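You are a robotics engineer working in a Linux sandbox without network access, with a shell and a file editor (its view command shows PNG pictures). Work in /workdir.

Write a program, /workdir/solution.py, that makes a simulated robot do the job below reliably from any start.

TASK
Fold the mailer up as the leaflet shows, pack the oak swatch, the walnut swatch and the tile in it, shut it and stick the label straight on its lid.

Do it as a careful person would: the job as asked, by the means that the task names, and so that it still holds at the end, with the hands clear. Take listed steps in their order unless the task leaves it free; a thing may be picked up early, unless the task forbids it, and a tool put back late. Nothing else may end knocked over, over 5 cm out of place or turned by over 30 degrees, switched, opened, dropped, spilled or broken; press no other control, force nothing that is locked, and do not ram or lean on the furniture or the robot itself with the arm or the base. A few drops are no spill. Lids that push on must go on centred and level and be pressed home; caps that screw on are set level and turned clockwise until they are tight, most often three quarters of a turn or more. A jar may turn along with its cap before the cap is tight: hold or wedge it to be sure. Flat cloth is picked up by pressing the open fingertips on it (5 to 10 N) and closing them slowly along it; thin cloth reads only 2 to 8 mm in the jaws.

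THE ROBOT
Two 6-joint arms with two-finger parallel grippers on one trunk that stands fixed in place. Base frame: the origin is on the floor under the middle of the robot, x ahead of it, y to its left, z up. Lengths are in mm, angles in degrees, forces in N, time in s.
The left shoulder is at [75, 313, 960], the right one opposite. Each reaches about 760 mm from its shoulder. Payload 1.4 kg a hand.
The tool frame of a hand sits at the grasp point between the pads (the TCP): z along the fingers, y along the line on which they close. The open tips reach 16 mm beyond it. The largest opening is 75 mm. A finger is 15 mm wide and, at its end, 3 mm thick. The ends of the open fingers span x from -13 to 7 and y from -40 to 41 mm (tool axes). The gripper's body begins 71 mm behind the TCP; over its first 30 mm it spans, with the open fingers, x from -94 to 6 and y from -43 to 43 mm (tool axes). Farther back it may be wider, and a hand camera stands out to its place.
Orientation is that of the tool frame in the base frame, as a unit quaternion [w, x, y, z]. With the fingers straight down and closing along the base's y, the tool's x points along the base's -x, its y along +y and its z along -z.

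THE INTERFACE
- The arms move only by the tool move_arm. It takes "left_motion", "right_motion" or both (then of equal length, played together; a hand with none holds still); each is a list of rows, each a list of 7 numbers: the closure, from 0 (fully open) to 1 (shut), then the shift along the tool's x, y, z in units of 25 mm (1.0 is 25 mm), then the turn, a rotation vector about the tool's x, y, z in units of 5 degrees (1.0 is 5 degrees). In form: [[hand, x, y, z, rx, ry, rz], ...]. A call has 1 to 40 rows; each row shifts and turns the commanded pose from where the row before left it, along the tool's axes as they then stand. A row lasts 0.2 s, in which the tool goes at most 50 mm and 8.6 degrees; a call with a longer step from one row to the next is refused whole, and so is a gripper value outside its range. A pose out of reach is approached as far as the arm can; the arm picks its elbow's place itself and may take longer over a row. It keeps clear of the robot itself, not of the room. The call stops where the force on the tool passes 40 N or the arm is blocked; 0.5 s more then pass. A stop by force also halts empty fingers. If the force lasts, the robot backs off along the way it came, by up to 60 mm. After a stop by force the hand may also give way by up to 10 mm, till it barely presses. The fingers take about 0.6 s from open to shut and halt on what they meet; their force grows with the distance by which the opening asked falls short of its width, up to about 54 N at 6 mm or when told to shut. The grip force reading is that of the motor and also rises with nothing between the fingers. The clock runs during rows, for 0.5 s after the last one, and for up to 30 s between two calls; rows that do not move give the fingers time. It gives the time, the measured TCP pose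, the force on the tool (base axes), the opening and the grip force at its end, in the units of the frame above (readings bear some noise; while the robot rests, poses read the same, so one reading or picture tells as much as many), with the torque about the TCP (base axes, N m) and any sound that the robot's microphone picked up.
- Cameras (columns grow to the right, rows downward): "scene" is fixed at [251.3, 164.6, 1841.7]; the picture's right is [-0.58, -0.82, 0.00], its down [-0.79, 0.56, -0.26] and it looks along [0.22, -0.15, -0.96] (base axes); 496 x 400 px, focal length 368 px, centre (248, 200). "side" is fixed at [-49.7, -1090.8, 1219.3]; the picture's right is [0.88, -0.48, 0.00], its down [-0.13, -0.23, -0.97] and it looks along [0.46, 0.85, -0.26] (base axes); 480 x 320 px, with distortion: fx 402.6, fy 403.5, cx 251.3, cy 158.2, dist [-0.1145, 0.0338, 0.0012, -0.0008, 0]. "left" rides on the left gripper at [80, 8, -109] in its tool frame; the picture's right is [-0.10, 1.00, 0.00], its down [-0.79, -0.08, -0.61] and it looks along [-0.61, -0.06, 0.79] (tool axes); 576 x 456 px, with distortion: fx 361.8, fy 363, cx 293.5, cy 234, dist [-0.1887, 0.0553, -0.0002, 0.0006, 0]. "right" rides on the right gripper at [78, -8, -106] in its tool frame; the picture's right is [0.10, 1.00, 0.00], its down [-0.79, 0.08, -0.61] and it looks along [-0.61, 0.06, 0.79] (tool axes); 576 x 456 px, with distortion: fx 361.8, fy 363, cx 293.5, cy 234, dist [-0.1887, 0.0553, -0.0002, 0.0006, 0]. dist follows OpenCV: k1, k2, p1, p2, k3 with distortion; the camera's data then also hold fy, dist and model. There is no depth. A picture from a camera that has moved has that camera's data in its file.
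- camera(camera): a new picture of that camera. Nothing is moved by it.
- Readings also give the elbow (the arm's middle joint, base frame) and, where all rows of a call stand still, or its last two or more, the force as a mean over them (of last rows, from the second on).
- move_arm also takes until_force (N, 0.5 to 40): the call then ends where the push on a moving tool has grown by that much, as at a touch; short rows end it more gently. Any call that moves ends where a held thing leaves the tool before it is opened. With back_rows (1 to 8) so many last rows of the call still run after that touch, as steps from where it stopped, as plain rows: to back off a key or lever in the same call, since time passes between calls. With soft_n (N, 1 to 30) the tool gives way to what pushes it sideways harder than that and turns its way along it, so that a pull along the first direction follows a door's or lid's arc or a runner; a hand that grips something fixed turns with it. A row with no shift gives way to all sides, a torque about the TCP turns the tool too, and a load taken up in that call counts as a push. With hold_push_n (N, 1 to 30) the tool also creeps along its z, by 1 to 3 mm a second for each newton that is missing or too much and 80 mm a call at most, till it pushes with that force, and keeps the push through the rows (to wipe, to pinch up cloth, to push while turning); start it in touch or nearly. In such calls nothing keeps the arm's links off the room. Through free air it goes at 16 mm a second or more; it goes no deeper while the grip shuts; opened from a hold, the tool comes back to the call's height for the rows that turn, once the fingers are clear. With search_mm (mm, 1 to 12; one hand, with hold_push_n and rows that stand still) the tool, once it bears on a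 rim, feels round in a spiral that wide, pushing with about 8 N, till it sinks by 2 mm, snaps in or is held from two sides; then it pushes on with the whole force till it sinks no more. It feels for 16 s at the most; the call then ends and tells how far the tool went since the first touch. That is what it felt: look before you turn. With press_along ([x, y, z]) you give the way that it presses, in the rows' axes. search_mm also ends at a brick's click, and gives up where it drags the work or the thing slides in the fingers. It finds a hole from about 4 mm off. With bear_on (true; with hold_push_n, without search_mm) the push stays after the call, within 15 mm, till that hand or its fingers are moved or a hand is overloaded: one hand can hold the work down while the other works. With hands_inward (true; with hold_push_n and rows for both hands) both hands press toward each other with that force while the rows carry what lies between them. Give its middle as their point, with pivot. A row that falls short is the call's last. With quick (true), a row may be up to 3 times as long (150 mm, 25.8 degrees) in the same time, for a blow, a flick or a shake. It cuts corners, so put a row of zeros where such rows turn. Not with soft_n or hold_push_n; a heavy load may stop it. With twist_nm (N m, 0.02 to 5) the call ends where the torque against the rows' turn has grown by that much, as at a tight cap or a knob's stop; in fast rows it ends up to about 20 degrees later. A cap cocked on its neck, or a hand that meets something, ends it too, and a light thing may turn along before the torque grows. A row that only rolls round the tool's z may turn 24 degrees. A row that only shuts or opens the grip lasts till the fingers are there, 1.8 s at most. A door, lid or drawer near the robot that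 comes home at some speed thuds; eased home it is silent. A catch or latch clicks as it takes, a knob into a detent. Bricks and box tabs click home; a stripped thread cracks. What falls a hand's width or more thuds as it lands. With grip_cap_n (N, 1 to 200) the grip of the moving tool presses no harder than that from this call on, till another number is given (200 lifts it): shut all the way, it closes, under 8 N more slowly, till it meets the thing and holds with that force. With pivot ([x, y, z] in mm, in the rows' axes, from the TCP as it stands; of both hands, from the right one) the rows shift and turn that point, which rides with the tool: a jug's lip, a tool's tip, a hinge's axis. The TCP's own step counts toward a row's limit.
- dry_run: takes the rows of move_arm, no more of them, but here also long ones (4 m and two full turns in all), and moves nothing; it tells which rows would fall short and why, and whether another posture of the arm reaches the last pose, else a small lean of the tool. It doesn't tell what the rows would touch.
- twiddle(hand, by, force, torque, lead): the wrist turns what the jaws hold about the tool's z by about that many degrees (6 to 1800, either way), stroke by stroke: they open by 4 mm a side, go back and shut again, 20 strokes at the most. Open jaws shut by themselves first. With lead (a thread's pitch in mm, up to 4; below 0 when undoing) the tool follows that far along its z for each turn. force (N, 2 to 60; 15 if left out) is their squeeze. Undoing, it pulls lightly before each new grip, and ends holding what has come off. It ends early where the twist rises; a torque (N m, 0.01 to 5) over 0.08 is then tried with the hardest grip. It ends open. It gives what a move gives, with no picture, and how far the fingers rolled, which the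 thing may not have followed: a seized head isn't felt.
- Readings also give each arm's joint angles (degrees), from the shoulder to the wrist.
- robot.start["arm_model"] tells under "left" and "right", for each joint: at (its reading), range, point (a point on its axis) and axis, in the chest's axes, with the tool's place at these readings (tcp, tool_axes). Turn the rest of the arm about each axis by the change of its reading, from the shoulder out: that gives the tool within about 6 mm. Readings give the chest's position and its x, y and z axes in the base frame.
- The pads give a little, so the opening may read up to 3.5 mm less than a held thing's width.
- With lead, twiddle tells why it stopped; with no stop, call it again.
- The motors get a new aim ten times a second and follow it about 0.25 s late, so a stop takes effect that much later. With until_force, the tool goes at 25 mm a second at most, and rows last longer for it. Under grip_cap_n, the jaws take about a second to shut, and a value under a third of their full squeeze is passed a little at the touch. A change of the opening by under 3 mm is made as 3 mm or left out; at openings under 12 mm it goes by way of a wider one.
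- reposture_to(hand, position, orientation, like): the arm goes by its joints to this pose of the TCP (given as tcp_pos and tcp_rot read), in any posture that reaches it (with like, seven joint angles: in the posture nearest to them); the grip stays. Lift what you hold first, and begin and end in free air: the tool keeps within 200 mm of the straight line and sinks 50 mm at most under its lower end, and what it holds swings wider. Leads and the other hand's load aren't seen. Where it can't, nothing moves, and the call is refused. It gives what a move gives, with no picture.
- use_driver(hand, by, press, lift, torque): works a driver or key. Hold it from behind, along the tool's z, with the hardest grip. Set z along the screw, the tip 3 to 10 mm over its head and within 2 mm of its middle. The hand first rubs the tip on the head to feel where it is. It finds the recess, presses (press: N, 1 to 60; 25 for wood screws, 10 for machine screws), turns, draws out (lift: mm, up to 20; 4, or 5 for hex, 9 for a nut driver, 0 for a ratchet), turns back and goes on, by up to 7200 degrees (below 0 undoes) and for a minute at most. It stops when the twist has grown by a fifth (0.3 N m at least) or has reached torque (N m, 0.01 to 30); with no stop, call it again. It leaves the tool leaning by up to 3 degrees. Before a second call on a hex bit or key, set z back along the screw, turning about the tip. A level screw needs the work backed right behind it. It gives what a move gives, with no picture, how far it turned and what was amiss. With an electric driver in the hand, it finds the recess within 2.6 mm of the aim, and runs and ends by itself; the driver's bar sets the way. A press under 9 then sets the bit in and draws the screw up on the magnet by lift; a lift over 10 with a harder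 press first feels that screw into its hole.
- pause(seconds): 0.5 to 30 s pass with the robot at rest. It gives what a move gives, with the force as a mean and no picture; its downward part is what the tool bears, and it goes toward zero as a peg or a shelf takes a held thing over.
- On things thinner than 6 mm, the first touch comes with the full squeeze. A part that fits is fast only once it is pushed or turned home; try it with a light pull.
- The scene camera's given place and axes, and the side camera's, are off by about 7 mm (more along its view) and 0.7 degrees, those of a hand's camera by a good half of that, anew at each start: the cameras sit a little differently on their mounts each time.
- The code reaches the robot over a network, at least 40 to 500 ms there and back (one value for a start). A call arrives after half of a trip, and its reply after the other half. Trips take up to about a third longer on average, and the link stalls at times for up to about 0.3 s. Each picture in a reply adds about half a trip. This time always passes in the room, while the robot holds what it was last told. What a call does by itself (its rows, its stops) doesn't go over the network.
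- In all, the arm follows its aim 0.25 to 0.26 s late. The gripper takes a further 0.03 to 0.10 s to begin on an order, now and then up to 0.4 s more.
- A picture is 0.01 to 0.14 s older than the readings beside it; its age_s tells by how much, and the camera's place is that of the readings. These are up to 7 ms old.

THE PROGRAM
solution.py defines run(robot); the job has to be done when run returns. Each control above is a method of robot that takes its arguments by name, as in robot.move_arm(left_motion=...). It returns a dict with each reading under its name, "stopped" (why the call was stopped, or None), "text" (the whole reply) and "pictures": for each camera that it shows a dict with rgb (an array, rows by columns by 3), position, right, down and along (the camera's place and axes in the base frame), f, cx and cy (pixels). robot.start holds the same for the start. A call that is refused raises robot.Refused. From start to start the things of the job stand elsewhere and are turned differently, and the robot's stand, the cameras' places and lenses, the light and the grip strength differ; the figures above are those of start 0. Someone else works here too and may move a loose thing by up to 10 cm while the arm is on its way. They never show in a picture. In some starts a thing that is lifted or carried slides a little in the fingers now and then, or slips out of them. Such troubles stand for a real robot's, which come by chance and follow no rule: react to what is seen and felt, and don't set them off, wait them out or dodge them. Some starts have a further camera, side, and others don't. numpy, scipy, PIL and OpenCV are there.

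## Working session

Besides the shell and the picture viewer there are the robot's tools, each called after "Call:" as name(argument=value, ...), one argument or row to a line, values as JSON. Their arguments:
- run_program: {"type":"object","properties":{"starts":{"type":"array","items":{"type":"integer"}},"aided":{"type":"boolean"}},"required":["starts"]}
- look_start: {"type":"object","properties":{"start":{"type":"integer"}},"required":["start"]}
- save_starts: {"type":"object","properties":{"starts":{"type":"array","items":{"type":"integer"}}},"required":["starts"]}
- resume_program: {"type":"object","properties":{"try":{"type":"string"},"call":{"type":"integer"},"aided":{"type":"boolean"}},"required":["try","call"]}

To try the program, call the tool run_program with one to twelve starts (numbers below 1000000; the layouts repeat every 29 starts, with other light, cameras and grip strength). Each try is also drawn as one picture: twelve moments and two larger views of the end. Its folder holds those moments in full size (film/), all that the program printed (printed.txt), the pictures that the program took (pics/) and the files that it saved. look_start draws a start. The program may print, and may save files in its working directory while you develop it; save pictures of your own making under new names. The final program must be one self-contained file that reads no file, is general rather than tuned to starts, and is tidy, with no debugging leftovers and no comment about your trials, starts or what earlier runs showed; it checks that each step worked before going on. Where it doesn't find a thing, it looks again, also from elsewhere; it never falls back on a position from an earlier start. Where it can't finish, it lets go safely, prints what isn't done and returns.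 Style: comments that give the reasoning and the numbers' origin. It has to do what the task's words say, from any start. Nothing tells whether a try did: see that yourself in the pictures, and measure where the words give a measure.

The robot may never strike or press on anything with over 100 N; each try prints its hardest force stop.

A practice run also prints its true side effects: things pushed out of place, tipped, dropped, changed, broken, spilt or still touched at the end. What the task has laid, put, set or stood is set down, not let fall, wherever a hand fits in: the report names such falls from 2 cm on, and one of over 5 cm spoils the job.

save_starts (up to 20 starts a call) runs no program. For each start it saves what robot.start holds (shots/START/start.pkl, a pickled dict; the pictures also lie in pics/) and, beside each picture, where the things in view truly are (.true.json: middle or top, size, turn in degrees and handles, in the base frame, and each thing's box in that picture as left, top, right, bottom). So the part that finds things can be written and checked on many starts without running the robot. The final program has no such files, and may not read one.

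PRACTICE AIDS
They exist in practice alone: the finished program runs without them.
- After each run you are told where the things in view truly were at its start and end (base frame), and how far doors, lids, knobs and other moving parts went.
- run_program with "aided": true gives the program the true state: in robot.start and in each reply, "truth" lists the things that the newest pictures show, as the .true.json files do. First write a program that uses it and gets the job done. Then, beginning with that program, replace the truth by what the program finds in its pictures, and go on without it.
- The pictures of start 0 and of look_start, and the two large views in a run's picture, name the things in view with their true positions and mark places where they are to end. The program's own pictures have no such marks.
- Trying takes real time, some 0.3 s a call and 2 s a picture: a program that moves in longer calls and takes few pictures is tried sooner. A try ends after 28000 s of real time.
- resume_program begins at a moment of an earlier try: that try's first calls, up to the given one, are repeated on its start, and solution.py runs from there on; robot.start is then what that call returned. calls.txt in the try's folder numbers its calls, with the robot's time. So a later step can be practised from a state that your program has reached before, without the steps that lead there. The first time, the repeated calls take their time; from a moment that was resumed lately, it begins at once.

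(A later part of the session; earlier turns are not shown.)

```bash
cd /workdir; ls; wc -l src/*.py; cat src/g_look.py
```

```text
avg.py
bak_0715
bak_0900
bak_1030
bak_1120
bak_1330
cache
cal.py
cal2.py
clean.sh
crop.py
e1.py
e10.py
e11.py
e12.py
e13.py
e14.py
e15.py
e16.py
e17.py
e18.py
e19.py
e2.py
e20.py
e21.py
e22.py
e23.py
e24.py
e25.py
e26.py
e27.py
e28.py
e29.py
e3.py
e30.py
e31.py
e32.py
e33.py
e34.py
e35.py
e36.py
e37.py
e4.py
e40.py
e41.py
e42.py
e43.py
e44.py
e45.py
e46.py
e47.py
e48.py
e5.py
e6.py
e7.py
e8.py
e9.py
ed.py
ev.py
ga.py
ga2.py
j.py
jb.py
kin.py
last.sh
lb1.py
lb2.py
lb3.py
lg.sh
lg2.sh
lg3.sh
lg4.sh
lg5.sh
lib0.py
lk.py
mk.sh
mk2.sh
mock.py
mock2.py
mock_extra.py
mont.py
off.py
p1.py
p2.py
p3.py
p4.py
pics
q1.py
rs.py
runs
shots
sl.py
solution.py
src
start0
t.py
t1.py
t2.py
t3.py
t4.py
t5.py
t6.py
v
    82 src/a_geom.py
   313 src/b_arm.py
   181 src/c_model.py
   265 src/d_vision.py
   195 src/e_shape.py
   210 src/f_find.py
   166 src/f_state.py
   124 src/g_a_hands.py
   298 src/g_look.py
   209 src/h_move.py
   263 src/i_fold.py
    75 src/j_pack.py
   140 src/k_shut.py
   140 src/l_label.py
   131 src/m_job.py
   106 src/n_job.py
   116 src/x_dev.py
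  3014 total

# ---------------------------------------------------------------- looking

ASIDE = ((190, 550), (60, 600))     # x and y at which the left hand hides nothing; the right one stands opposite
LID_TOP = 65.0                      # the shut lid's top over the table: the walls' height and the card


class Looker(Hands):
    """Finds the things, and finds out how far the robot's readings are off."""

    def __init__(self, robot):
        super().__init__(robot)
        self.scene_error, self.calibrated = np.zeros(6), False
        self.label, self.laid = None, None      # Boxes of the label: on the feeder, and on the lid
        self.doubted = {}                       # name: the place at which the hand's camera missed a sample
        self.unchecked = False                  # whether the mailer is to be looked at before a hand goes down to it

    def picture(self, camera):
        return self.robot.camera(camera=camera)["pictures"][camera]

    def scene(self):
        view = View(self.picture("scene")).nudged(self.scene_error)
        view.hide(np.vstack([whole_arm(arm) for arm in self.body.arms]), 8 if self.calibrated else 18)
        take_table_colour(view, TABLE_TOP)
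        return view

    def hand_view(self, arm):
        view = HandView(self.picture(arm.name), arm)
        view.hide(whole_arm(self.body.other(arm)), 8)
        take_table_colour(view, TABLE_TOP)
        return view

    def stand_aside(self, x, y):
        """Both hands high up beside the table, where they hide least of it."""
        tracks = {}
        for arm in self.body.arms:
            arm.goal, arm.trim = Pose((x, arm.side * y, 990), tool(0), FULL_OPENING), np.zeros(6)
            tracks[arm] = [(q, FULL_OPENING) for q in self.body.between(arm, arm.joints(*arm.aim), arm.solve(arm.goal))]
        self.body.play(tracks, rest=1)

    def survey(self):
        """Table, flat blank, leaflet, feeder and samples. What the arms hide shows once they stand elsewhere."""
        room = self.room
        room.things, room.mailer, self.label = {}, None, None
        for place in ASIDE:
            self.stand_aside(*place)
            view, z = self.scene(), room.top if room.table else TABLE_TOP
            if not room.mailer:
                table, blank = find_table(view, z), find_blank(view, z)
                if not table or not blank:
                    continue
                room.table, room.mailer = table, fit_flat(view, blank)
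                far_strip = Box(table.centre + (220, 0, 180), (260, TABLE[1], 320))
                room.things["leaflet"] = find_leaflet(view, table, room.mailer) or far_strip
            self.spot_missing(view, .4)
            if not self.missing():
                break
        if not room.mailer:
            raise Trouble("the flat mailer is nowhere to be seen")

    def missing(self):
        return ([name for name in SAMPLES if name not in self.room.things and name not in self.packed]
                + ["label"] * (not self.label and not self.label_grip and not self.laid))

    def spot_missing(self, view, hidden):
        if "label" in self.missing():
            self.spot_label(view, hidden)
        for name in SAMPLES:
            if name in self.missing():
                self.spot_sample(view, name, hidden)

    def ground(self, view, height):
        """The whole table, at that height over it."""
        table = self.room.table
        return Ground(view, vec(*table.centre[:2], self.room.top + height), table.half[:2] + 20, 3.5)

    def spot_label(self, view, hidden=.05):
        """Put the feeder down in the room if the view shows the label on it."""
        label, score = find_label(self.ground(view, FEEDER[2] - 1))
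        if score > .62 and hidden_share(view, label, 40) < hidden and norm(self.mailer.own(label.centre)) > 130:
            self.label = label = fit_top(view, whiteness(view), label, (5, 3, 2)) or label
            self.room.things["feeder"] = Box(label.centre + label.axes @ (0, FEEDER_BEHIND, 1 - FEEDER[2] / 2), FEEDER,
                                             label.axes)

    def spot_sample(self, view, name, hidden=.05):
        """Put the sample down in the room if the view shows it lying on the table."""
        room, ground = self.room, self.ground(view, SAMPLE[2])
        fixed = {key: box for key, box in room.things.items() if key not in SAMPLES}
        box, score = find_sample(ground, name, ground.bare(room.table, self.mailer, fixed))
        if score > .5 and hidden_share(view, box, 8) < hidden:
            likeness = sample_likeness(view.warmth - view.table_warmth, view.grey / view.table_grey, name)
            room.things[name] = fit_top(view, view.masked(likeness), box, (5, 3)) or box

    def viewpoints(self, arm, count):
        """Poses over the blank, as unlike as can be, from which the camera has much of its rim in clear view."""
        lens, pool = self.hand_view(arm), []
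        rim, outward = (each[OUTER_RIM] @ self.mailer.axes.T for each in (RIM_PLACE, RIM_NORMAL))
        for x, y, height, heading, tilt, lean in np.random.default_rng(0).uniform(
                (300, -90, 70, -25, -15, -30), (560, 260, 190, 115, 50, 35), (900, 6)):
            pose = Pose((x, arm.side * y, self.room.top + height), tool(-arm.side * heading, tilt, arm.side * lean),
                        FULL_OPENING)
            q = arm.solve(pose, spare=8)
            if q is None:
                continue
            # The fingers stand in the lower 60 % of the picture.
            off = np.abs(lens.foreseen(q).pixels(self.mailer.origin + rim) - lens.centre * (1, .45))
            seen = outward[(off < lens.centre * (.92, .38)).all(1), :2]
            if np.linalg.eigvalsh(seen.T @ seen)[0] > 22 and self.room.margin(arm, [pose]) > 30:
                pool.append((q / (20, 15, 20, 25, 25, 45), pose))
        chosen = pool[:1]
        while 0 < len(chosen) < min(count, len(pool)):
            chosen.append(max(pool, key=lambda each: min(norm(each[0] - other[0]) for other in chosen)))
        return [pose for _, pose in sorted(chosen, key=lambda each: each[0][5])]

    def sight(self, arm):
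        """Pictures of the blank from one hand: the sightings, and where its own fingers show."""
        sightings, fingers = [], []
        for pose in self.viewpoints(arm, 11):
            try:
                self.room.travel(arm, pose, 20, 39)
            except Trouble:
                continue
            view = self.hand_view(arm)
            fit = sight_blank(view, self.mailer, vec(30, 30, 30, 10, 10, 10))
            if fit:
                sightings.append((view, view.nudged(fit[0]), fit[1]))
            fingers.append(finger_pixels(view.light, view.own_fingers(arm.error)))
        self.go_home(arm)
        fingers = [each for each in fingers if each is not None]
        if len(sightings) < 5 or not fingers:
            raise Trouble("the %s hand's camera doesn't make out the blank" % arm.name)
        return sightings, (sightings[0][0], np.median(fingers, 0))

    def calibrate(self):
        """The blank is the yardstick: each hand looks at it in many postures, then the scene camera does."""
        before = self.mailer
        seen = {arm: self.sight(arm) for arm in self.body.arms}
        view = self.scene()
        after = fit_flat(view, before)
        if strokes_between(before, after) > .03:
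            raise Trouble("the blank was moved while the hands looked at it")
        mailer = calibrate([each for sightings, _ in seen.values() for each in sightings],
                           {arm: fingers for arm, (_, fingers) in seen.items()}, before)
        fit = sight_blank(view, mailer, 3 * view.doubt)
        if not fit:
            raise Trouble("the scene camera doesn't make out the blank")
        self.scene_error, self.calibrated = fit[0], True
        self.room.table.centre[2] += mailer.origin[2] - self.room.top
        for arm in self.body.arms:
            self.body.anchor(arm)

    def aimed(self, place, target, heading=None):
        """The hand at that place, with the target in the clear part of its camera's picture."""
        heading, tilt = bearing(target - place) if heading is None else heading, 0
        for _ in range(4):
            way = (target - place - tool(heading, tilt) @ (80, 0, -125)) @ turn(Z * heading)
            tilt = bearing((-way[2], way[0])) - 17
        return Pose(place, tool(heading, tilt, bearing((-way[2], way[1]))), FULL_OPENING)

    def get_bearings(self):
        for tries_left in (2, 1, 0):
            self.survey()
            try:
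                self.calibrate()
                break
            except Trouble:
                if not tries_left:
                    raise
                self.withdraw()
        self.survey()
        self.look(())

    def view_from(self, arm, place, target, heading=None):
        """Take a hand to where its camera sees the target. False if there is no way."""
        pose = self.aimed(vec(*place), target, heading)
        try:
            self.room.travel(arm, pose.but(opening=0) if arm is self.right and self.label_grip else pose)
        except Trouble:
            return False
        return True

    def go_looking(self):
        """Both hands to where they see the mailer from either side and leave it in the scene camera's view."""
        waiting = list(self.body.arms)
        for _ in range(3):
            waiting = [arm for arm in waiting if not self.view_from(arm, (330, 260 * arm.side, 980), self.middle())]
            if len(waiting) == 2 or waiting and _:
                self.withdraw()

    def middle(self):
        return self.mailer.point(0, 15, 30)

    def close_views(self):
        views = []
        for arm in self.body.arms[:1 + (not self.label_grip)]:
            if self.view_from(arm, self.middle() + (-45, 95 * arm.side, 215), self.middle(), -25 * arm.side):
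                views.append(self.hand_view(arm))
                self.view_from(arm, (330, 260 * arm.side, 980), self.middle())
        return views

    def look(self, bent):
        """Find out where everything is now. bent names the creases that the hands have been at."""
        self.go_looking()
        views = [self.scene()] + [self.hand_view(arm) for arm in self.body.arms]
        expected, open_box = self.mailer, len(latched(self.mailer)) == 12 and self.mailer.angles["lid"] < 20
        self.room.mailer, share = fit_mailer(views, expected, bent, range(-30, 31, 3))
        if bent or open_box or share < SURE:
            views += self.close_views()
            self.room.mailer, share = fit_mailer(views, self.mailer, bent, [0])
        if share < SURE:
            again = fit_mailer(views, expected, CREASES, range(0, 360, 6))
            self.room.mailer, share = max((self.mailer, share), again, key=lambda each: each[1])
        if share < .55:
            raise Trouble("the mailer doesn't lie on its floor, or can't be made out")
        if self.mailer.angles["lid"] < 20:
            self.spot_samples(views)
        if self.mailer.angles["lid"] > 80:
            self.spot_laid_label(views[0])
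        if not self.label_grip and not self.laid:
            self.spot_label(views[0])

    def spot_samples(self, views):
        """A sample that doesn't show is taken to be hidden where it was; that is checked before it is gripped."""
        mailer = self.mailer
        for name in SAMPLES:
            box, score = find_packed(views, mailer, name) if len(latched(mailer)) == 12 else (None, 0)
            if score > .33:
                self.packed[name] = Box(mailer.own(box.centre), SAMPLE, mailer.axes.T @ box.axes)
                self.room.things.pop(name, None)
            else:
                self.spot_sample(views[0], name)
                if name in self.room.things:
                    self.packed.pop(name, None)

    def spot_laid_label(self, view):
        label, score = find_label(Ground(view, self.mailer.point(0, 0, LID_TOP), (150, 150), 2))
        if score > .55 and np.abs(self.mailer.own(label.centre)).max() < 90:
            square = Box(label.centre, LABEL, turn(Z * (self.mailer.yaw + wrap(label.yaw - self.mailer.yaw, 90))))
            self.laid = fit_top(view, whiteness(view), square, (5, 3, 2)) or square

    def view_of(self, arm, target):
        """A picture of that spot from the hand's camera; None if the hand finds no way there."""
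        for height, aside, back in product((240, 190), (0, 50, -50, 100, -100), (130, 60, 240)):
            place = target + Z * height - back * turn(Z * (arm.outward(target)[0] + aside))[:, 0]
            if self.room.margin(arm, [self.aimed(place, target)]) > 20 and self.view_from(arm, place, target):
                return self.hand_view(arm)
        return None

    def search(self):
        """Look for what is missing: with the hands out of the scene camera's way, then with their own cameras."""
        room = self.room
        for arm in self.body.arms:
            self.view_from(arm, (ASIDE[0][0], arm.side * ASIDE[0][1], 990), vec(330, arm.side * 480, room.top))
        views = [self.scene()]
        self.spot_missing(views[0], .05)
        rows = (450, 200, -200, -450)[::-1 if self.missing() == ["label"] else 1]
        for y, x in product(rows, room.edge + vec(70, 190, 310, 430)):
            view = self.missing() and self.view_of(self.left if y > 0 else self.right, vec(x, y, room.top))
            if view:
                views.append(view)
                self.spot_missing(view, .05)
        for hidden, view in product((.2, .4, .6), views):
            self.spot_missing(view, hidden)
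        self.go_looking()
        if self.missing():
            raise Trouble("the %s is nowhere to be seen" % self.missing()[0])

    def travel(self, arm, pose):
        """Someone may move the mailer while a hand is on its way to it."""
        self.room.travel(arm, pose)
        if self.unchecked:
            self.unchecked, view = False, self.scene()
            sightings = [Sighting(view)]
            here, other = (refine(sightings, start, CREASES, reaches) for start, reaches in (
                (self.mailer, (3, 2)), (place_mailer(view, self.mailer, range(-30, 31, 3)), (12, 8, 5, 3))))
            if strokes_between(self.mailer, other) > .1 and merit(sightings, other) > merit(sightings, here) + 100:
                self.room.mailer = other
                raise Trouble("the mailer has been moved")

    def withdraw(self):
        """After a mishap: set down a sample that is still held, let go of the card, and back away."""
        self.unchecked = False
        for arm in self.body.arms:
            self.body.anchor(arm)
        if self.taken_from and self.left.opening > SAMPLE[1] - 6:
            with suppress(Trouble):
                self.travel(self.left, self.taken_from.but(Z * 40, 0))
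                self.set_down(self.taken_from.but(opening=0), 60)
        self.taken_from = None
        for arm in self.body.arms:
            keeps_label = arm is self.right and self.label_grip
            here = arm.at().but(opening=0 if keeps_label else min(arm.opening + 25, FULL_OPENING))
            if here.p[2] < self.room.top + 220:
                ways = [[here, here.back(50), here.back(50).but(Z * 30)], [here, here.but(Z * 50)]]
                way = next((way for way in ways if all(arm.solve(pose) is not None for pose in way)), [here])
                with suppress(Trouble):
                    self.body.move(arm, here, rest=2, grip_cap_n=200)
                    self.body.move(arm, *way, step=12)
```

```bash
cd /workdir; cat src/k_shut.py src/n_job.py
```

```text
# ---------------------------------------------------------------- shutting


class Shutter(Packer):
    """The leaflet's steps 6 and 7."""

    def raise_lid(self):
        """The left hand holds the box; a right finger behind the wing draws the lid up, and past upright."""
        mailer, arm = self.mailer, self.right
        hinge = Crease(mailer, "lid", -1)

        def behind(lid, clear=0.0):
            return hinge.pose(hinge.polar(WING_HINGE + 18, 78, lid, -CARD / 2 - clear), max(lid, 0), 40, 60, -1)

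        lid = mailer.angles["lid"]
        self.grip_wall(self.left)
        self.move(self.left, self.left.goal.but(push=-Z * 6))
        start = behind(lid).but(-hinge.up * (12 - 25 * sin(min(lid, 0))))
        self.approach(arm, start, -start.R[:, 2] * 45, within=2)
        self.move(arm, *[behind(angle) for angle in np.linspace(lid + 10, 20, 7)], step=8, rest=1)
        self.dwell()
        self.move(arm, behind(0, 12), behind(0, 12).back(50), step=12)
        self.let_go(self.left)
        self.expect({"lid": -3})

    def hold_lid(self, arm):
        """Pinch lid and tuck flap as one from above, hold them upright and press the box down by them."""
        hinge = Crease(self.mailer, "lid", arm.side)

        def holding(lid, opening=0.0):
            return hinge.pose(hinge.polar(-38 * arm.side, 93, lid), max(lid, 0), 35, opening)

        lid = self.mailer.angles["lid"]
        start = holding(lid, 60)
        self.approach(arm, start, -start.R[:, 2] * 100, within=2)
        self.move(arm, holding(lid, 10), holding(0), step=6, rest=2)
        self.move(arm, holding(0).but(push=-Z * 10), rest=1)
        self.body.settle(arm, only=(X, Y))

    def fold_wing(self, side, to=157):
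        """With the lid held upright, shut fingers push the wing round its crease."""
        mailer, arm, name = self.mailer.folded({"lid": 0}), getattr(self, side), side + " wing"
        s, crease, holder = -arm.side, Crease(mailer, name), self.body.other(arm)

        def finger(angle, effort=0.0, clear=0.0):
            R = tool(mailer.yaw + 90 + s * np.interp(angle, (60, 150), (90, 22)), 56)
            spot = crease.polar(LID_HINGE + 66, 42, angle, -CARD / 2 - clear)
            return bearing_on(spot, R, crease.radial(angle + 90), 0, effort * crease_moment(name, angle) / 42)

        self.hold_lid(holder)
        first = mailer.angles[name]
        start = finger(first, 0, 22)
        self.approach(arm, start, -start.R[:, 2] * 30, within=2)
        self.move(arm, *[finger(angle, .6) for angle in np.linspace(first + 5, to - 4, 12)], step=8, rest=1)
        self.move(arm, finger(to, .6), rest=1)
        self.body.settle(arm, only=[crease.radial(to + 90)], within=.8)
        self.dwell()
        arm.trim = np.zeros(6)
        self.move(arm, *[finger(angle) for angle in np.linspace(to - 10, 85, 5)], finger(85, 0, 25), step=10)
        self.let_go(holder, 40, -holder.goal.R[:, 2] * 100)
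        self.expect({name: KEPT * to, "lid": -2})

    def fold_tuck(self, to):
        """Pinch the tuck flap at its free edge and turn it, while the lid leans back to keep it level or rising."""
        mailer, arm = self.mailer, self.left

        def holding(angle, lid, opening=0.0, effort=0.0):
            crease = Crease(mailer.folded({"lid": lid}), "tuck")
            pose = crease.pose(crease.polar(-32, 26, angle), angle, 10, opening)
            moment = effort * crease_moment("tuck", angle)
            push = (effort * crease_moment("lid", lid) - moment) / (TUCK_HINGE - LID_HINGE) * crease.up
            return pose.but(push=push - 2 * effort * crease.out,
                            moment=moment * crease.axis + np.cross(crease.flat(-32, 0) - pose.p, push))

        self.hold_rim()
        first, lid = mailer.angles["tuck"], mailer.angles["lid"]
        begin = np.clip(first, 18 - lid, 78 - lid)
        start = Pose(holding(first, lid, 44).p, holding(begin, lid).R, 44)
        self.approach(arm, start, -start.R[:, 2] * 45, within=2)
        self.move(arm, start.but(opening=0), rest=2)
        way = np.linspace((begin, lid), (to, min(86 - to, 0)), 13)[1:]
        self.move(arm, *[holding(*angles, 0, to > first) for angles in way], step=8, rest=1)
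        self.body.settle(arm, within=2, rounds=2)
        self.dwell()
        self.move(arm, *[holding(*angles) for angles in np.linspace(way[-1], (80, 6), 7)[1:]], step=10, rest=1)
        self.let_go(arm, 24, -arm.goal.R[:, 2] * 50)
        self.lift_off(self.right)
        self.expect({"tuck": 82, "lid": -3})

    def hold_rim(self):
        """The right hand holds the box down by the top of its side wall, leaning well away from the lid."""
        mailer, arm = self.mailer, self.right
        pose = bearing_on(mailer.point(86.5, -30, 66), tool(mailer.yaw + 160, 62), -Z)
        self.approach(arm, pose.but(Z * 5), within=1)
        self.move(arm, pose.but(push=-Z * 3), pose.but(push=-Z * 10 - mailer.axes[:, 0]), step=4, rest=1)

    def shut_lid(self):
        """The rear finger pushes the lid down; the front finger holds the tuck flap in till it is behind the wall."""
        mailer, arm, depth = self.mailer, self.left, 33
        hinge = Crease(mailer, "lid")

        def pushing(lid, lean=0, opening=FULL_OPENING, force=1.2, radius=TUCK_HINGE - LID_HINGE - depth):
            return hinge.pose(hinge.polar(-15, radius, lid, -CARD / 2), lean, 22, opening, -1,
                              force * hinge.radial(lid + 90))

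        def tucking(lid, tuck):
            """Both fingertips at the same depth down either side of the crease. The pads give by some 7 mm."""
            half = 90 - tuck / 2
            pose = pushing(lid, lid - half, 2 * depth * sin(half) + CARD * cos(half))
            return pose.but(opening=pose.opening - 7 * (tuck - 85) / 50, push=pose.push)

        def lowering(lid, force=1.2):
            """High on the lid until the tuck flap's edge, which would jam on the front pad, has passed under it."""
            return pushing(lid, force=force, radius=np.interp(lid, (36, 48), (96, 78)))

        lid = mailer.angles["lid"]
        self.approach(arm, lowering(lid - 6, 0), Z * 45, within=2)
        if lid < TUCKED:
            self.move(arm, *[lowering(angle) for angle in np.linspace(min(lid + 12, 48), 48, 7)], step=8, rest=1)
            self.body.settle(arm, within=1.5, rounds=2)
            self.move(arm, tucking(48, 85), step=5, rest=3, grip_cap_n=20)
            self.move(arm, *[tucking(47, tuck) for tuck in (95, 105, 115, 127)], step=4, rest=2)
            self.move(arm, *[tucking(angle, 127) for angle in (54, 61, 68)], step=4, rest=2)
            self.move(arm, pushing(70, 30, 38, 2.5), pushing(72, 15, 50, 3), pushing(74, 5, 62, 3), step=3, rest=1)
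        self.move(arm, pushing(82, 0, 70, 3), pushing(90, 0, 75, 3), step=6, rest=1, grip_cap_n=200)
        self.move(arm, pushing(90, force=10), rest=2)
        self.dwell()
        self.lift_off(arm, height=70)
        self.expect({"lid": 90, "tuck": 90})

    def press_lid(self):
        """Friction alone holds it down, and it may come up a little as a finger leaves it; then try another spot."""
        u, v = ((0, -40), (50, -40), (-50, -40), (0, -15))[self.done["pressed"] % 4]
        spot = self.mailer.point(u, v, LID_TOP + 2)
        self.press({self.left: bearing_on(spot, tool(self.mailer.yaw + 60, 24), -Z)}, 12)
        self.dwell()
        self.lift_off(self.left)
        self.done["pressed"] += 1
        self.expect({"lid": 90})

# ---------------------------------------------------------------- the job


class Job(Leaflet):
    """Looks, does the first thing that is lacking, and looks again."""

    def __init__(self, robot):
        super().__init__(robot)
        self.places, self.tries = {}, Counter()

    def usual_place(self, stage):
        """Front and back wall are folded with the blank sideways; from then on the front wall faces the robot."""
        if stage == "walls":
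            return Mailer((min(410, self.room.edge + 215), 30, self.room.top), 0)
        return Mailer((np.clip(self.room.edge + 55, 388, 400), 15, self.room.top), -89)

    def margin_at(self, place, stage):
        return Rehearsal(self, place).margin(stage)

    def place_for(self, stage):
        """The place nearest to the usual one at which the stage can be done with room to spare."""
        if stage not in self.places:
            usual, best = self.usual_place(stage), (-np.inf, None)
            shifts = product((0, 12, -12, 24, -24), range(-20, 121, 20), (0, -8, 8, -16, 16))
            for shift in sorted(shifts, key=lambda shift: norm(shift / vec(12, 25, 7))):
                place = usual.shifted(*shift)
                best = max(best, (self.margin_at(place, stage), place), key=lambda each: each[0])
                if best[0] > 6:
                    break
            self.places[stage] = best[1] or usual
        return self.mailer.nearest(self.places[stage])

    def astray(self, stage, place):
        """Moving it gets it within about 10 mm and 4 degrees of a place."""
        off = max(norm(self.mailer.origin - place.origin) / 10, abs(self.mailer.yaw - place.yaw) / 4)
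        if off < .6 + self.tries[stage] / 8 or self.tries[stage] > 18:
            return False
        return off > 5 or self.margin_at(self.mailer, stage) < min(4, self.margin_at(place, stage) - 3)

    def needed_ground(self, stage, place):
        """Points of the table that the mailer, or a hand at its left end, will come down on."""
        facing = self.usual_place("ears") if stage == "walls" else place
        ground = [[self.usual_place("lid").point(u, v, 8) for u in (-140, -90) for v in (-50, 0, 50, 110)],
                  [facing.point(u, v, 8) for u in (-140, -90) for v in (-50, 0, 50)]]
        if stage == "walls":
            ground += [footprint(stations(self.route(place))), [place.point(u, 325, 8) for u in (-50, 0, 50)]]
        if stage in ("walls", "ears", "left"):
            ground += [footprint([facing]), [facing.point(u, v, 8) for u in (-260, -300) for v in (-50, 0, 50)]]
        return np.vstack(ground)

    def next_step(self):
        # Nudging and gathering only make room; where they keep failing, the job may well succeed without.
        step = next((step for step in self.lacking()
                     if step.method not in ("nudge", "gather") or self.tries[step.name] < 3), None)
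        if step and self.missing():
            self.search()
        if step is None or self.mailer.angles["lid"] > 80:
            return step
        place = self.place_for(step.stage)
        astray = self.astray(step.stage, place)
        place = place if astray else self.mailer
        busy = self.needed_ground(step.stage, place)
        for name in SAMPLES:
            if name not in self.packed and (self.room.things[name].distance(busy).min() < 15
                                            or not self.sample_grasp(name, tidy=True)):
                return Step("set the %s aside" % name, step.stage, "park", (name, busy))
        if not astray:
            return step
        if self.mailer.angles["front"] < 60:
            return Step("slide the blank into place", step.stage, "slide_once", [place])
        if max(self.mailer.angles["left wing"], self.mailer.angles["lid"] + 25) <= 45:
            return Step("carry the mailer into place", step.stage, "carry", [place])
        shove = Step("push the mailer into place", step.stage, "shove", [place])
        return shove if self.tries[shove.name] < 3 else step

    def work(self):
        self.get_bearings()
        while step := self.next_step():
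            self.tries[step.name] += 1
            self.tries[step.stage] += "into place" in step.name
            if self.tries[step.name] > 6 and "into place" not in step.name:
                raise Trouble("several tries to %s came to nothing" % step.name)
            self.unchecked = step.method not in ("park", "pack", "stick_label")
            self.body.heard = ""
            try:
                self.perform(step)
            except (Trouble, self.robot.Refused) as trouble:
                print("Trying to %s: %s." % (step.name, trouble))
                self.withdraw()
            self.done[step.stage + " clicks"] += self.body.heard.count("click")
            may_spring = [side + part for side in SIDES if self.loose(side) for part in (" outer", " top", " inner")]
            self.look([*step.creases, *may_spring])


def run(robot):
    job = Job(robot)
    try:
        job.work()
        print("The mailer is packed, shut and labelled.")
    except (Trouble, robot.Refused) as trouble:
        print("Giving up: %s." % trouble)
        if job.mailer:
            job.withdraw()
            job.go_looking()
            print("Not done:", "; ".join(step.name for step in job.lacking()))
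```

```bash
cd /workdir; cat src/l_label.py src/g_a_hands.py; cat src/e_shape.py | sed -n 1,195p
```

```text
# ---------------------------------------------------------------- the label

PEEL_EDGE = -11.5       # where the label leaves the feeder, from its middle; 24 mm stand out
CORNER = vec(31, 11)    # the fingertips hold it this far beside its middle, and this far from that line
LABEL_U = 20.0          # the leaflet shows its middle this far to the right of the lid's


class LabelGrip:
    """Jaws above and below a near corner of the label (end 1: the right one).

    The camera is on their right (side 1) or left, and skew turns them in their own plane."""

    def __init__(self, end, side, skew):
        self.end, self.side, self.skew = end, side, skew

    def holding(self, label, slope, opening=0.0):
        """The label lies flat but for that corner, which is bent up by the slope."""
        place = vec(self.end * CORNER[0], PEEL_EDGE - CORNER[1] * cos(slope), CORNER[1] * sin(slope))
        return Pose(label.centre + label.axes @ place,
                    tool(label.yaw + 90 + 90 * self.side, self.skew, self.side * (slope - 90)), opening)

    def taking(self, label, slope):
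        """Before the label, with the lower fingertip under it, gripping it, peeling it, and clear of the feeder."""
        grip, axes = self.holding(label, slope), label.axes * (self.end, 1, 1)
        lower = label.centre + axes @ (CORNER[0], PEEL_EDGE - CORNER[1] - 2, -7)
        under = Pose(lower + 15 * grip.R[:, 1] * np.sign(grip.R[2, 1]), grip.R, 30)
        peeled = grip.swung(label.centre + axes @ (24, 0, 0), -14 * self.end * axes[:, 1])
        return [under.but(axes @ (0, -30, 0)), under, grip, peeled,
                peeled.but(axes @ (-12, 0, 40)), peeled.but(axes @ (-20, 0, 85))]

    def laying(self, label, slope):
        """The label slopes straight out of the jaws, so its far edge touches first; then it is let down flat."""
        edge, R = label.centre + label.axes @ (0, LABEL[1] / 2, 0), self.holding(label, slope).R

        def hanging(angle):
            hinge = edge + (LABEL[1] / 2 - PEEL_EDGE) * label.axes @ (0, -cos(angle), sin(angle))
            return Pose(self.holding(label, slope).p + hinge - label.centre - PEEL_EDGE * label.axes[:, 1], R)

        return [hanging(slope).but(Z * 45)] + [hanging(angle) for angle in np.linspace(slope + 6, 0, 6)]


class Labeller(Shutter):
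    """The leaflet's step 8."""

    def label_place(self):
        """As in the leaflet: a little to the right of the lid's middle, to be read from the front."""
        return Box(self.mailer.point(LABEL_U, 4, LID_TOP), LABEL, self.mailer.axes)

    def laying_slope(self, grip):
        """The flattest slope at which the hand can lay the label, or None."""
        return next((slope for slope in (22, 28, 35, 42, 50)
                     if self.room.margin(self.right, grip.laying(self.label_place(), slope), ("lid",)) > 3), None)

    def take_label(self, label):
        """Peel the label off by a corner. Pulled by the middle or straight out, it takes the feeder along."""
        arm, best = self.right, (0, None, None)
        options = product(((-1, -15), (-1, -30), (-1, -38), (1, 0), (1, 15)), (25, 33, 42, 52, 62))
        for (side, skew), slope in sorted(options, key=lambda each: abs(each[0][1] + 15) + abs(each[1] - 33)):
            grip = LabelGrip(1, side, skew)
            margin = self.room.margin(arm, grip.taking(label, slope), ("feeder",))
            if margin > best[0] and self.laying_slope(grip):
                best = margin, grip, slope
            if best[0] > 14:
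                break
        _, grip, slope = best
        if not grip:
            raise Trouble("the label is out of reach")
        before, under, held, *away = grip.taking(label, slope)
        self.approach(arm, before, label.axes @ (0, -10, 25))
        self.move(arm, under, step=8, rest=1)
        self.body.settle(arm, within=1.5)
        self.move(arm, under.toward(held, .5), held, step=3, rest=2)
        self.label_grip = grip
        self.move(arm, *[pose.but(push=Z * 1.5) for pose in away], step=4, rest=1)

    def label_slip(self, grip, slope):
        """By what shift and turn the label is off in the jaws, as the left hand's camera sees it."""
        held, label = self.right.at(), self.label_place()
        # It sticks out of the jaws and droops by about 7 degrees.
        axes = held.R @ grip.holding(label, slope).R.T @ label.axes @ turn(-X * (slope + 7))
        corner = vec(grip.end * CORNER[0], PEEL_EDGE - CORNER[1], 0)
        hanging = Box(held.p - axes @ corner, LABEL, axes)
        for place in ((-20, 50, 200), (-45, 95, 215)):
            if self.view_from(self.left, self.middle() + place, self.middle() + Z * 60, -25):
                view = self.hand_view(self.left)
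                seen = fit_top(view, whiteness(view, 7), hanging, (30, 22, 14, 8, 4, 3), (8, 8, 5, 15, 10, 15))
                if seen:
                    slid = (seen.centre + seen.axes @ corner - held.p) @ seen.axes
                    return label.axes @ (slid * (1, 1, 0)), rotvec(axes.T @ seen.axes)[2]
        on_feeder, self.label = self.label, None
        self.spot_label(self.scene(), .5)
        if self.label:
            self.label_grip = None
            raise Trouble("the label has stayed on the feeder")
        self.label = on_feeder
        return np.zeros(3), 0

    def lay_label(self, grip):
        """Lay the label down, pin it with the left hand and draw the right one out from under its corner."""
        arm, place = self.right, self.label_place()
        slope = self.laying_slope(grip) or 35
        self.approach(arm, grip.laying(place, slope)[0], Z * 30)
        shift, swivel = self.label_slip(grip, slope)
        # Up to 2 degrees and 8 mm of what is seen may be due to the label's curl.
        swivel, shift = swivel * (abs(swivel) > 2), shift * (norm(shift) > 8)
        pinched = grip.holding(place, slope).p
        _, *down = [pose.swung(pinched, -Z * swivel).but(-shift) for pose in grip.laying(place, slope)]
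        self.move(arm, down[0], step=8, rest=1)
        self.body.settle(arm, within=1)
        self.move(arm, *down[1:], step=3, rest=1)
        spot = self.mailer.point(LABEL_U - 18, 8, LID_TOP)
        self.press({self.left: bearing_on(spot, tool(self.mailer.yaw - 20, 42), -Z)}, 8)
        up = arm.goal.R[:, 1] * np.sign(arm.goal.R[2, 1])
        free = arm.goal.but(up * 7, 14)
        self.label_grip = self.label = None
        self.move(arm, free, rest=1)
        self.move(arm, free.but(place.axes @ (0, -30, 3)), free.but(place.axes @ (20, -45, 30)), step=6)
        self.lift_off(self.left)

    def smooth_label(self):
        """Press it on all over, from the middle outward. Rubbing would push the light box about."""
        arm, label = self.left, self.laid or self.label_place()

        def dab(u, v):
            return bearing_on(label.centre + label.axes @ (u, v, 0), tool(self.mailer.yaw + 45, 24), -Z)

        self.approach(arm, dab(0, 0).but(Z * 16), Z * 20, within=2)
        for u, v in product((0, 16, 32, -16, -32), (0, 24, -24)):
            pose = dab(u, v)
            risen = arm.goal.but(Z * (pose.p[2] + 24 - arm.goal.p[2]))
            self.move(arm, arm.goal.but(), risen, pose.but(Z * 16), step=10, rest=2)
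            self.move(arm, pose, pose.but(push=-Z * 10), step=4, rest=2)
        self.lift_off(arm)
        self.done["smoothed"] += 1

    def stick_label(self):
        if not self.label_grip:
            self.take_label(self.label)
        self.lay_label(self.label_grip)

# ---------------------------------------------------------------- what the hands do

PRESS = 18          # N on the card: enough for friction to hold it, and well short of the 40 N stop
FRICTION = .55      # of card on the table
KEPT = .595         # the share of a bend that a crease keeps (so 148 degrees leave it at 88) ...
CREEP = 7           # ... once it has been held for so many seconds
STARTED = 11        # degrees at which a fingertip gets under a flap


def crease_moment(name, angle):
    """N mm that hold a crease at that angle: all of the first 12 degrees is spring, and 40 % of the rest."""
    length = np.ptp(np.array(PANELS[name][3]) @ np.abs(PANELS[name][2][::-1]))
    return np.sign(angle) * length * .02 * min(abs(angle), 7 + .4 * abs(angle))


def reaching(arm, p, least=0):
    """The tilt that a hand facing away from its shoulder needs to get down at p."""
    return float(np.clip((arm.outward(p)[1] - 420) / 4.4, least, 38))


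class Hands:
    """The strokes that the job is made of."""

    def __init__(self, robot):
        self.robot = robot
        self.body = Body(robot)
        self.left, self.right = self.body.arms
        self.room = Room(self.body)
        self.packed = {}        # name: Box, in the mailer's axes, of each sample that lies in it
        self.done = Counter()   # how often the steps that leave little to be seen have been done
        self.taken_from = None  # the grasp in which the left hand took the sample that it holds
        self.label_grip = None  # how the right hand holds the label

    @property
    def mailer(self):
        return self.room.mailer

    def expect(self, angles):
        self.room.mailer = self.mailer.folded(angles)

    def move(self, arm, *poses, **options):
        if not self.body.move(arm, *poses, **options):
            raise Trouble("the %s hand was stopped: %s" % (arm.name, self.body.reply["stopped"]))

    def dwell(self):
        self.body.pause(CREEP)

    def travel(self, arm, pose):
        self.room.travel(arm, pose)

    def go_home(self, *arms):
        for arm in arms:
            if norm(arm.at().p - arm.home().p) > 30:
                self.travel(arm, arm.home())

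    def approach(self, arm, pose, way=Z * 35, within=1.2):
        """Travel to a place that far off the pose, then go straight in and settle."""
        self.travel(arm, pose.but(way))
        self.body.settle(arm, within=6, rounds=2)
        self.move(arm, pose, step=15, rest=1)
        if self.body.settle(arm, within=within) > 9:
            raise Trouble("something is in the %s hand's way" % arm.name)

    def feel_table(self, arm, pose):
        """Touch the table at the pose, and return by how much it lies higher than reckoned.

        A fingertip that rubs on it as it slides forward digs in like a chisel, so millimetres count."""
        self.approach(arm, pose.but(Z * 6), Z * 22, within=2)
        self.move(arm, pose.but(push=-Z * 6), step=3, rest=2)
        return Z * np.clip((arm.at().p - pose.p)[2], -2, 5)

    def press(self, poses, force=PRESS):
        """Set fingertips down and press. The push is aimed for only once they are down."""
        for arm, pose in poses.items():
            self.travel(arm, pose.but(Z * 35))
        self.body.move_both({arm: [pose.but(Z * 6)] for arm, pose in poses.items()}, step=15, rest=1)
        self.body.settle(*poses, within=2.5, rounds=2)
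        self.body.move_both({arm: [pose.but(push=-Z * 3), pose.but(push=-Z * force)]
                             for arm, pose in poses.items()}, step=4, rest=1)

    def lift_off(self, *arms, height=40):
        """Ease the push, then rise from where the fingertips are."""
        here = {arm: Pose(arm.at().p, arm.goal.R, arm.goal.opening) for arm in arms}
        for arm in arms:
            arm.trim = np.zeros(6)
        self.body.move_both({arm: [pose, pose.but(Z * 12), pose.but(Z * height)] for arm, pose in here.items()},
                            step=15)

    def set_down(self, pose, opening, push=3):
        """Lower what the left hand holds until the ground bears it, and let go."""
        arm = self.left
        self.move(arm, pose.but(Z * 22, 0), step=15, rest=1)
        self.body.settle(arm)
        self.move(arm, pose.but(Z * 4, 0), pose.but(opening=0, push=-Z * push), step=6, rest=1)
        if (arm.at().p - pose.p)[2] > 5:
            # Caught on a neighbour's edge: sideways it slips off that, and shoves the neighbour aside.
            self.move(arm, *[pose.but(pose.R[:, 1] * aside, 0, -Z * 3) for aside in (10, -10, 0)], step=4, rest=1)
        self.move(arm, arm.goal.but(), arm.goal.but(opening=opening), rest=2)
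        self.taken_from = None

    def start_flap(self, name):
        """Raise a flat flap's edge far enough to get a fingertip under it.

        One fingertip stands on the card behind the crease and the other pad squeezes the flap's edge.
        Rocking about the first bends the crease by 34 degrees, of which 13 stay."""
        arm, crease = self.left, Crease(self.mailer, name)
        pivot = crease.flat(-22, flap_depth(name) + 4.5 - FULL_OPENING, CARD / 2)
        # The less the hand tilts, the more of the pad's end is down beside the card's edge.
        tilt = next((tilt for tilt in (2, 6, 10, 15)
                     if self.room.margin(arm, [crease.pose(pivot + Z * 40, 88, tilt, 75, 1)]) > 12), 20)

        def span(angle, width, opening, force, share=1.0):
            pose = crease.pose(pivot, angle, tilt, width, 1, -Z * force)
            return pose.but(opening=opening, push=pose.push, moment=share * pose.moment)

        self.approach(arm, span(88, 75, 75, 0).but(Z * 6))
        self.move(arm, span(88, 75, 75, 3, .5), span(88, 75, 75, 20, .7), step=4, rest=1)
        free = span(128, 68, 75, 0)
        self.body.move(arm, span(88, 73, 50, 20, .7), span(88, 71, 50, 21, .7), span(88, 70, 50, 22, .7),
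                       span(105, 69, 50, 22), span(128, 68, 50, 22), span(128.5, 68, 50, 20), span(128, 68, 75, 18),
                       free, grip_cap_n=14)
        self.move(arm, free.but(Z * 30), grip_cap_n=200)
        self.expect({name: 14})

# ---------------------------------------------------------------- room for the hands

# A finger's sections from its tip up, measured in side views: tool z, its back in x, its thickness.
FINGER = ((16, -8, 3), (3, -18, 6), (-10, -28, 9), (-19, -37, 13), (-28, -47, 19), (-37, -66, 26),
          (-45, -94, 33), (-58, -94, 33))
# The hand as balls (x, y, z, radius) in tool axes: the shut fingers; the body, wrist and camera.
FINGER_BALLS = np.array([(x, side * (y + 1e-6), z, 0) for z, back, thick in FINGER for side in (-1, 1)
                         for x in np.linspace(back, 7, 2 + int((7 - back) / 12))
                         for y in np.linspace(0, thick, 2 + int(thick / 12))])
BODY_BALLS = np.array([(x, y, -72, 12) for x in np.linspace(-84, -4, 6) for y in np.linspace(-42, 42, 6)]
                      + [(-CRANK, 0, z, 31) for z in range(-95, -200, -20)] + [(-80, y, -92, 14) for y in (-16, 16)]
                      + [(x, 0, -120, 5) for x in range(-10, 80, 10)] + [(90, y, -117, 19) for y in (-8, 8)], float)
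ELBOW_BENT = 28     # a straighter arm reads small torques as large forces, and is stopped


def finger_points(opening):
    """Points on both fingers, from the middle between their tips, in tool axes."""
    return FINGER_BALLS[:, :3] - TIP + np.outer(np.sign(FINGER_BALLS[:, 1]), Y) * max(opening, 0) / 2


def arm_balls(arm, q, opening):
    """Fingers, hand, wrist and forearm as balls in the room."""
    read, _, points, axes = arm.chain(q)
    p, R = arm.truly(q)
    points = points + p - read
    motor = [[*(points[4] + arm.side * axes[4] * d), 38] for d in (0, 20, 40, 58)]
    links = [[*(points[3] + (other - points[3]) * t), 40]
             for other, steps in ((points[4], (.5,)), (points[2], (0, .15, .3, .45, .6, .8, 1))) for t in steps]
    return np.vstack([np.c_[p + (finger_points(opening) + TIP) @ R.T, FINGER_BALLS[:, 3]],
                      np.c_[p + BODY_BALLS[:, :3] @ R.T, BODY_BALLS[:, 3]], motor, links])


def whole_arm(arm):
    """The arm as it stands, as balls, with its upper arm."""
    shoulder, elbow = arm.chain(arm.q)[2][1:3]
    return np.vstack([arm_balls(arm, arm.q, arm.opening),
                      [[*(shoulder + (elbow - shoulder) * t), 60] for t in np.linspace(0, 1, 8)]])


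def ball_gap(a, b):
    """The least distance between two sets of balls."""
    square = (a[:, :3] ** 2).sum(1)[:, None] + (b[:, :3] ** 2).sum(1) - 2 * a[:, :3] @ b[:, :3].T
    return float((np.sqrt(np.maximum(square, 0)) - a[:, 3:] - b[:, 3]).min())


class Box:
    def __init__(self, centre, size, axes=np.eye(3)):
        self.centre, self.half, self.axes = np.array(centre, float), np.array(size, float) / 2, axes

    @property
    def yaw(self):
        return bearing(self.axes[:, 0])

    def distance(self, points):
        """From the box's surface; below zero inside."""
        beyond = np.abs((points - self.centre) @ self.axes) - self.half
        return np.linalg.norm(np.maximum(beyond, 0), axis=-1) + np.minimum(beyond.max(-1), 0)

    def gap(self, balls):
        return float((self.distance(balls[:, :3]) - balls[:, 3]).min())


# The beam that the arms stand on, 20 mm larger all round: the robot keeps clear of it by its own readings.
BEAM = Box((30, 0, 803), (280, 920, 104))


class Sheet:
    """One of the mailer's panels where it stands."""

    BEYOND = [cv2.distanceTransform((PANEL_MAP != i).astype(np.uint8), cv2.DIST_L2, 5) for i in range(len(NAMES))]

    def __init__(self, index, axes, shift):
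        self.beyond, self.axes, self.shift = self.BEYOND[index], axes, shift

    def gap(self, balls):
        u, v, w = ((balls[:, :3] - self.shift) @ self.axes + (240.5, 130.5, 0)).T
        column, row = np.clip(u, 0, 479), np.clip(v, 0, 439)
        aside = self.beyond[row.astype(int), column.astype(int)] + np.hypot(u - column, v - row)
        return float((np.hypot(aside, w) - CARD / 2 - balls[:, 3]).min())


def sheets(mailer):
    return {name: Sheet(i, R, t) for i, (name, R, t) in enumerate(zip(NAMES, *mailer.frames()))}


class Room:
    """What the hands have to keep clear of, and ways round it."""

    def __init__(self, body):
        self.body = body
        self.table = None       # a Box
        self.things = {}        # name: Box of the feeder, the leaflet and the samples
        self.mailer = None

    @property
    def top(self):
        return self.table.centre[2] + self.table.half[2]

    @property
    def edge(self):
        return self.table.centre[0] - self.table.half[0]

    def obstacles(self, mailer=None):
        mailer = mailer or self.mailer
        return {"table": self.table} | self.things | (sheets(mailer) if mailer else {})

    def other_balls(self, arm, pose=None):
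        """The other arm as it stands, or as it would at the pose."""
        other = self.body.other(arm)
        q = other.solve(pose, spare=-3) if pose else other.q
        return arm_balls(other, q, (pose or other).opening)

    @staticmethod
    def clearance(arm, q, opening, boxes, other, touching=()):
        """The arm's least distance from anything; its fingers may touch what touching names."""
        balls = arm_balls(arm, q, opening)
        gaps = [BEAM.gap(balls[:-6]) + 8, ball_gap(balls, other) - 5]
        gaps += [box.gap(balls[len(FINGER_BALLS) * (name in touching):]) for name, box in boxes.items()]
        return min(gaps)

    def margin(self, arm, poses, touching=(), beside=None, boxes=None):
        """The least clearance over the poses; a degree of a joint's leeway counts as 4 mm."""
        boxes = self.obstacles() if boxes is None else boxes
        other, least = self.other_balls(arm, beside), np.inf
        for pose in poses:
            q = arm.solve(pose, spare=0)
            if q is None:
                return -np.inf
            aim = q + arm.yielding(q, pose)
            least = min(least, 4 * arm.leeway(q), 4 * arm.leeway(aim), min(q[2], aim[2]) - ELBOW_BENT,
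                        self.clearance(arm, q, pose.opening, boxes, other, touching))
            if pose.push.any():
                least = min(least, self.clearance(arm, aim, pose.opening, {}, other))
        return least

    def way_clearance(self, arm, poses, boxes, other, enough):
        """The least clearance on a swing through the poses, leaving out its very ends."""
        q, way = arm.q, []
        for pose in poses:
            aim = arm.solve(pose, spare=1 if pose is poses[-1] else 5)
            if aim is None:
                return -np.inf
            way += [(a, pose.opening) for a in self.body.between(arm, q, aim, step=22, angle=10)]
            q = aim
        least = np.inf
        for q, opening in way[:-1]:
            least = min(least, self.clearance(arm, q, max(opening, arm.opening), boxes, other))
            if least < enough:
                break
        return least

    def travel(self, arm, pose, least=3, ample=22):
        """Swing through free air to the pose, by the first way that is well clear or else the clearest."""
        boxes, other, here = self.obstacles(), self.other_balls(arm), arm.at().but(opening=arm.goal.opening)

        def raised(end, height):
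            """Above that end of the way; drawn in toward the shoulder where it would be out of reach."""
            inward = unit((arm.shoulder - end.p) * (1, 1, 0))
            for drawn in (0, 20, 40, 70):
                over = end.but(Z * max(height - end.p[2], 0) + inward * drawn)
                q = arm.solve(over, spare=5)
                if q is not None and q[2] > ELBOW_BENT:
                    break
            return over

        ways = [[pose]] + [[raised(here, height), raised(pose, height), pose]
                           for height in self.top + vec(70, 120, 170, 230)]
        for leaving in (raised(here, self.top + 120), raised(here, self.top + 200), here.but(Y * 100 * arm.side),
                        here.back(60)):
            ways += [[leaving, *between, raised(pose, self.top + height), pose] for height in (120, 200)
                     for between in ([], [arm.home().but(opening=pose.opening)])]
        # By the joints the tips go along an arc; more stations keep them near the straight lines.
        ways += [[a.toward(b, t).but(opening=pose.opening) for a, b in zip([here] + way, way) for t in (.3, .6, 1)]
                 for way in ways]
        least = min(least, self.clearance(arm, arm.q, arm.opening, boxes, other) - 2)
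        best, chosen = least, None
        for way in ways:
            clearance = self.way_clearance(arm, way, boxes, other, best)
            if clearance > best + 2 * bool(chosen):
                best, chosen = clearance, way
            if best >= ample:
                break
        if not chosen:
            raise Trouble("no free way for the %s hand" % arm.name)
        if not self.body.swing(arm, *chosen, rest=1):
            raise Trouble("the %s hand met something on its way" % arm.name)


def bearing_on(point, R, way, opening=0.0, force=0.0):
    """The pose in which the fingertips' foremost corner along that way is at the point and pushes."""
    corners = finger_points(opening)[FINGER_BALLS[:, 2] == TIP[2]] @ R.T
    ahead = corners @ way
    corner = corners[ahead > ahead.max() - .3].mean(0)
    return Pose(point - corner, R, opening, force * way, np.cross(corner, force * way))
```

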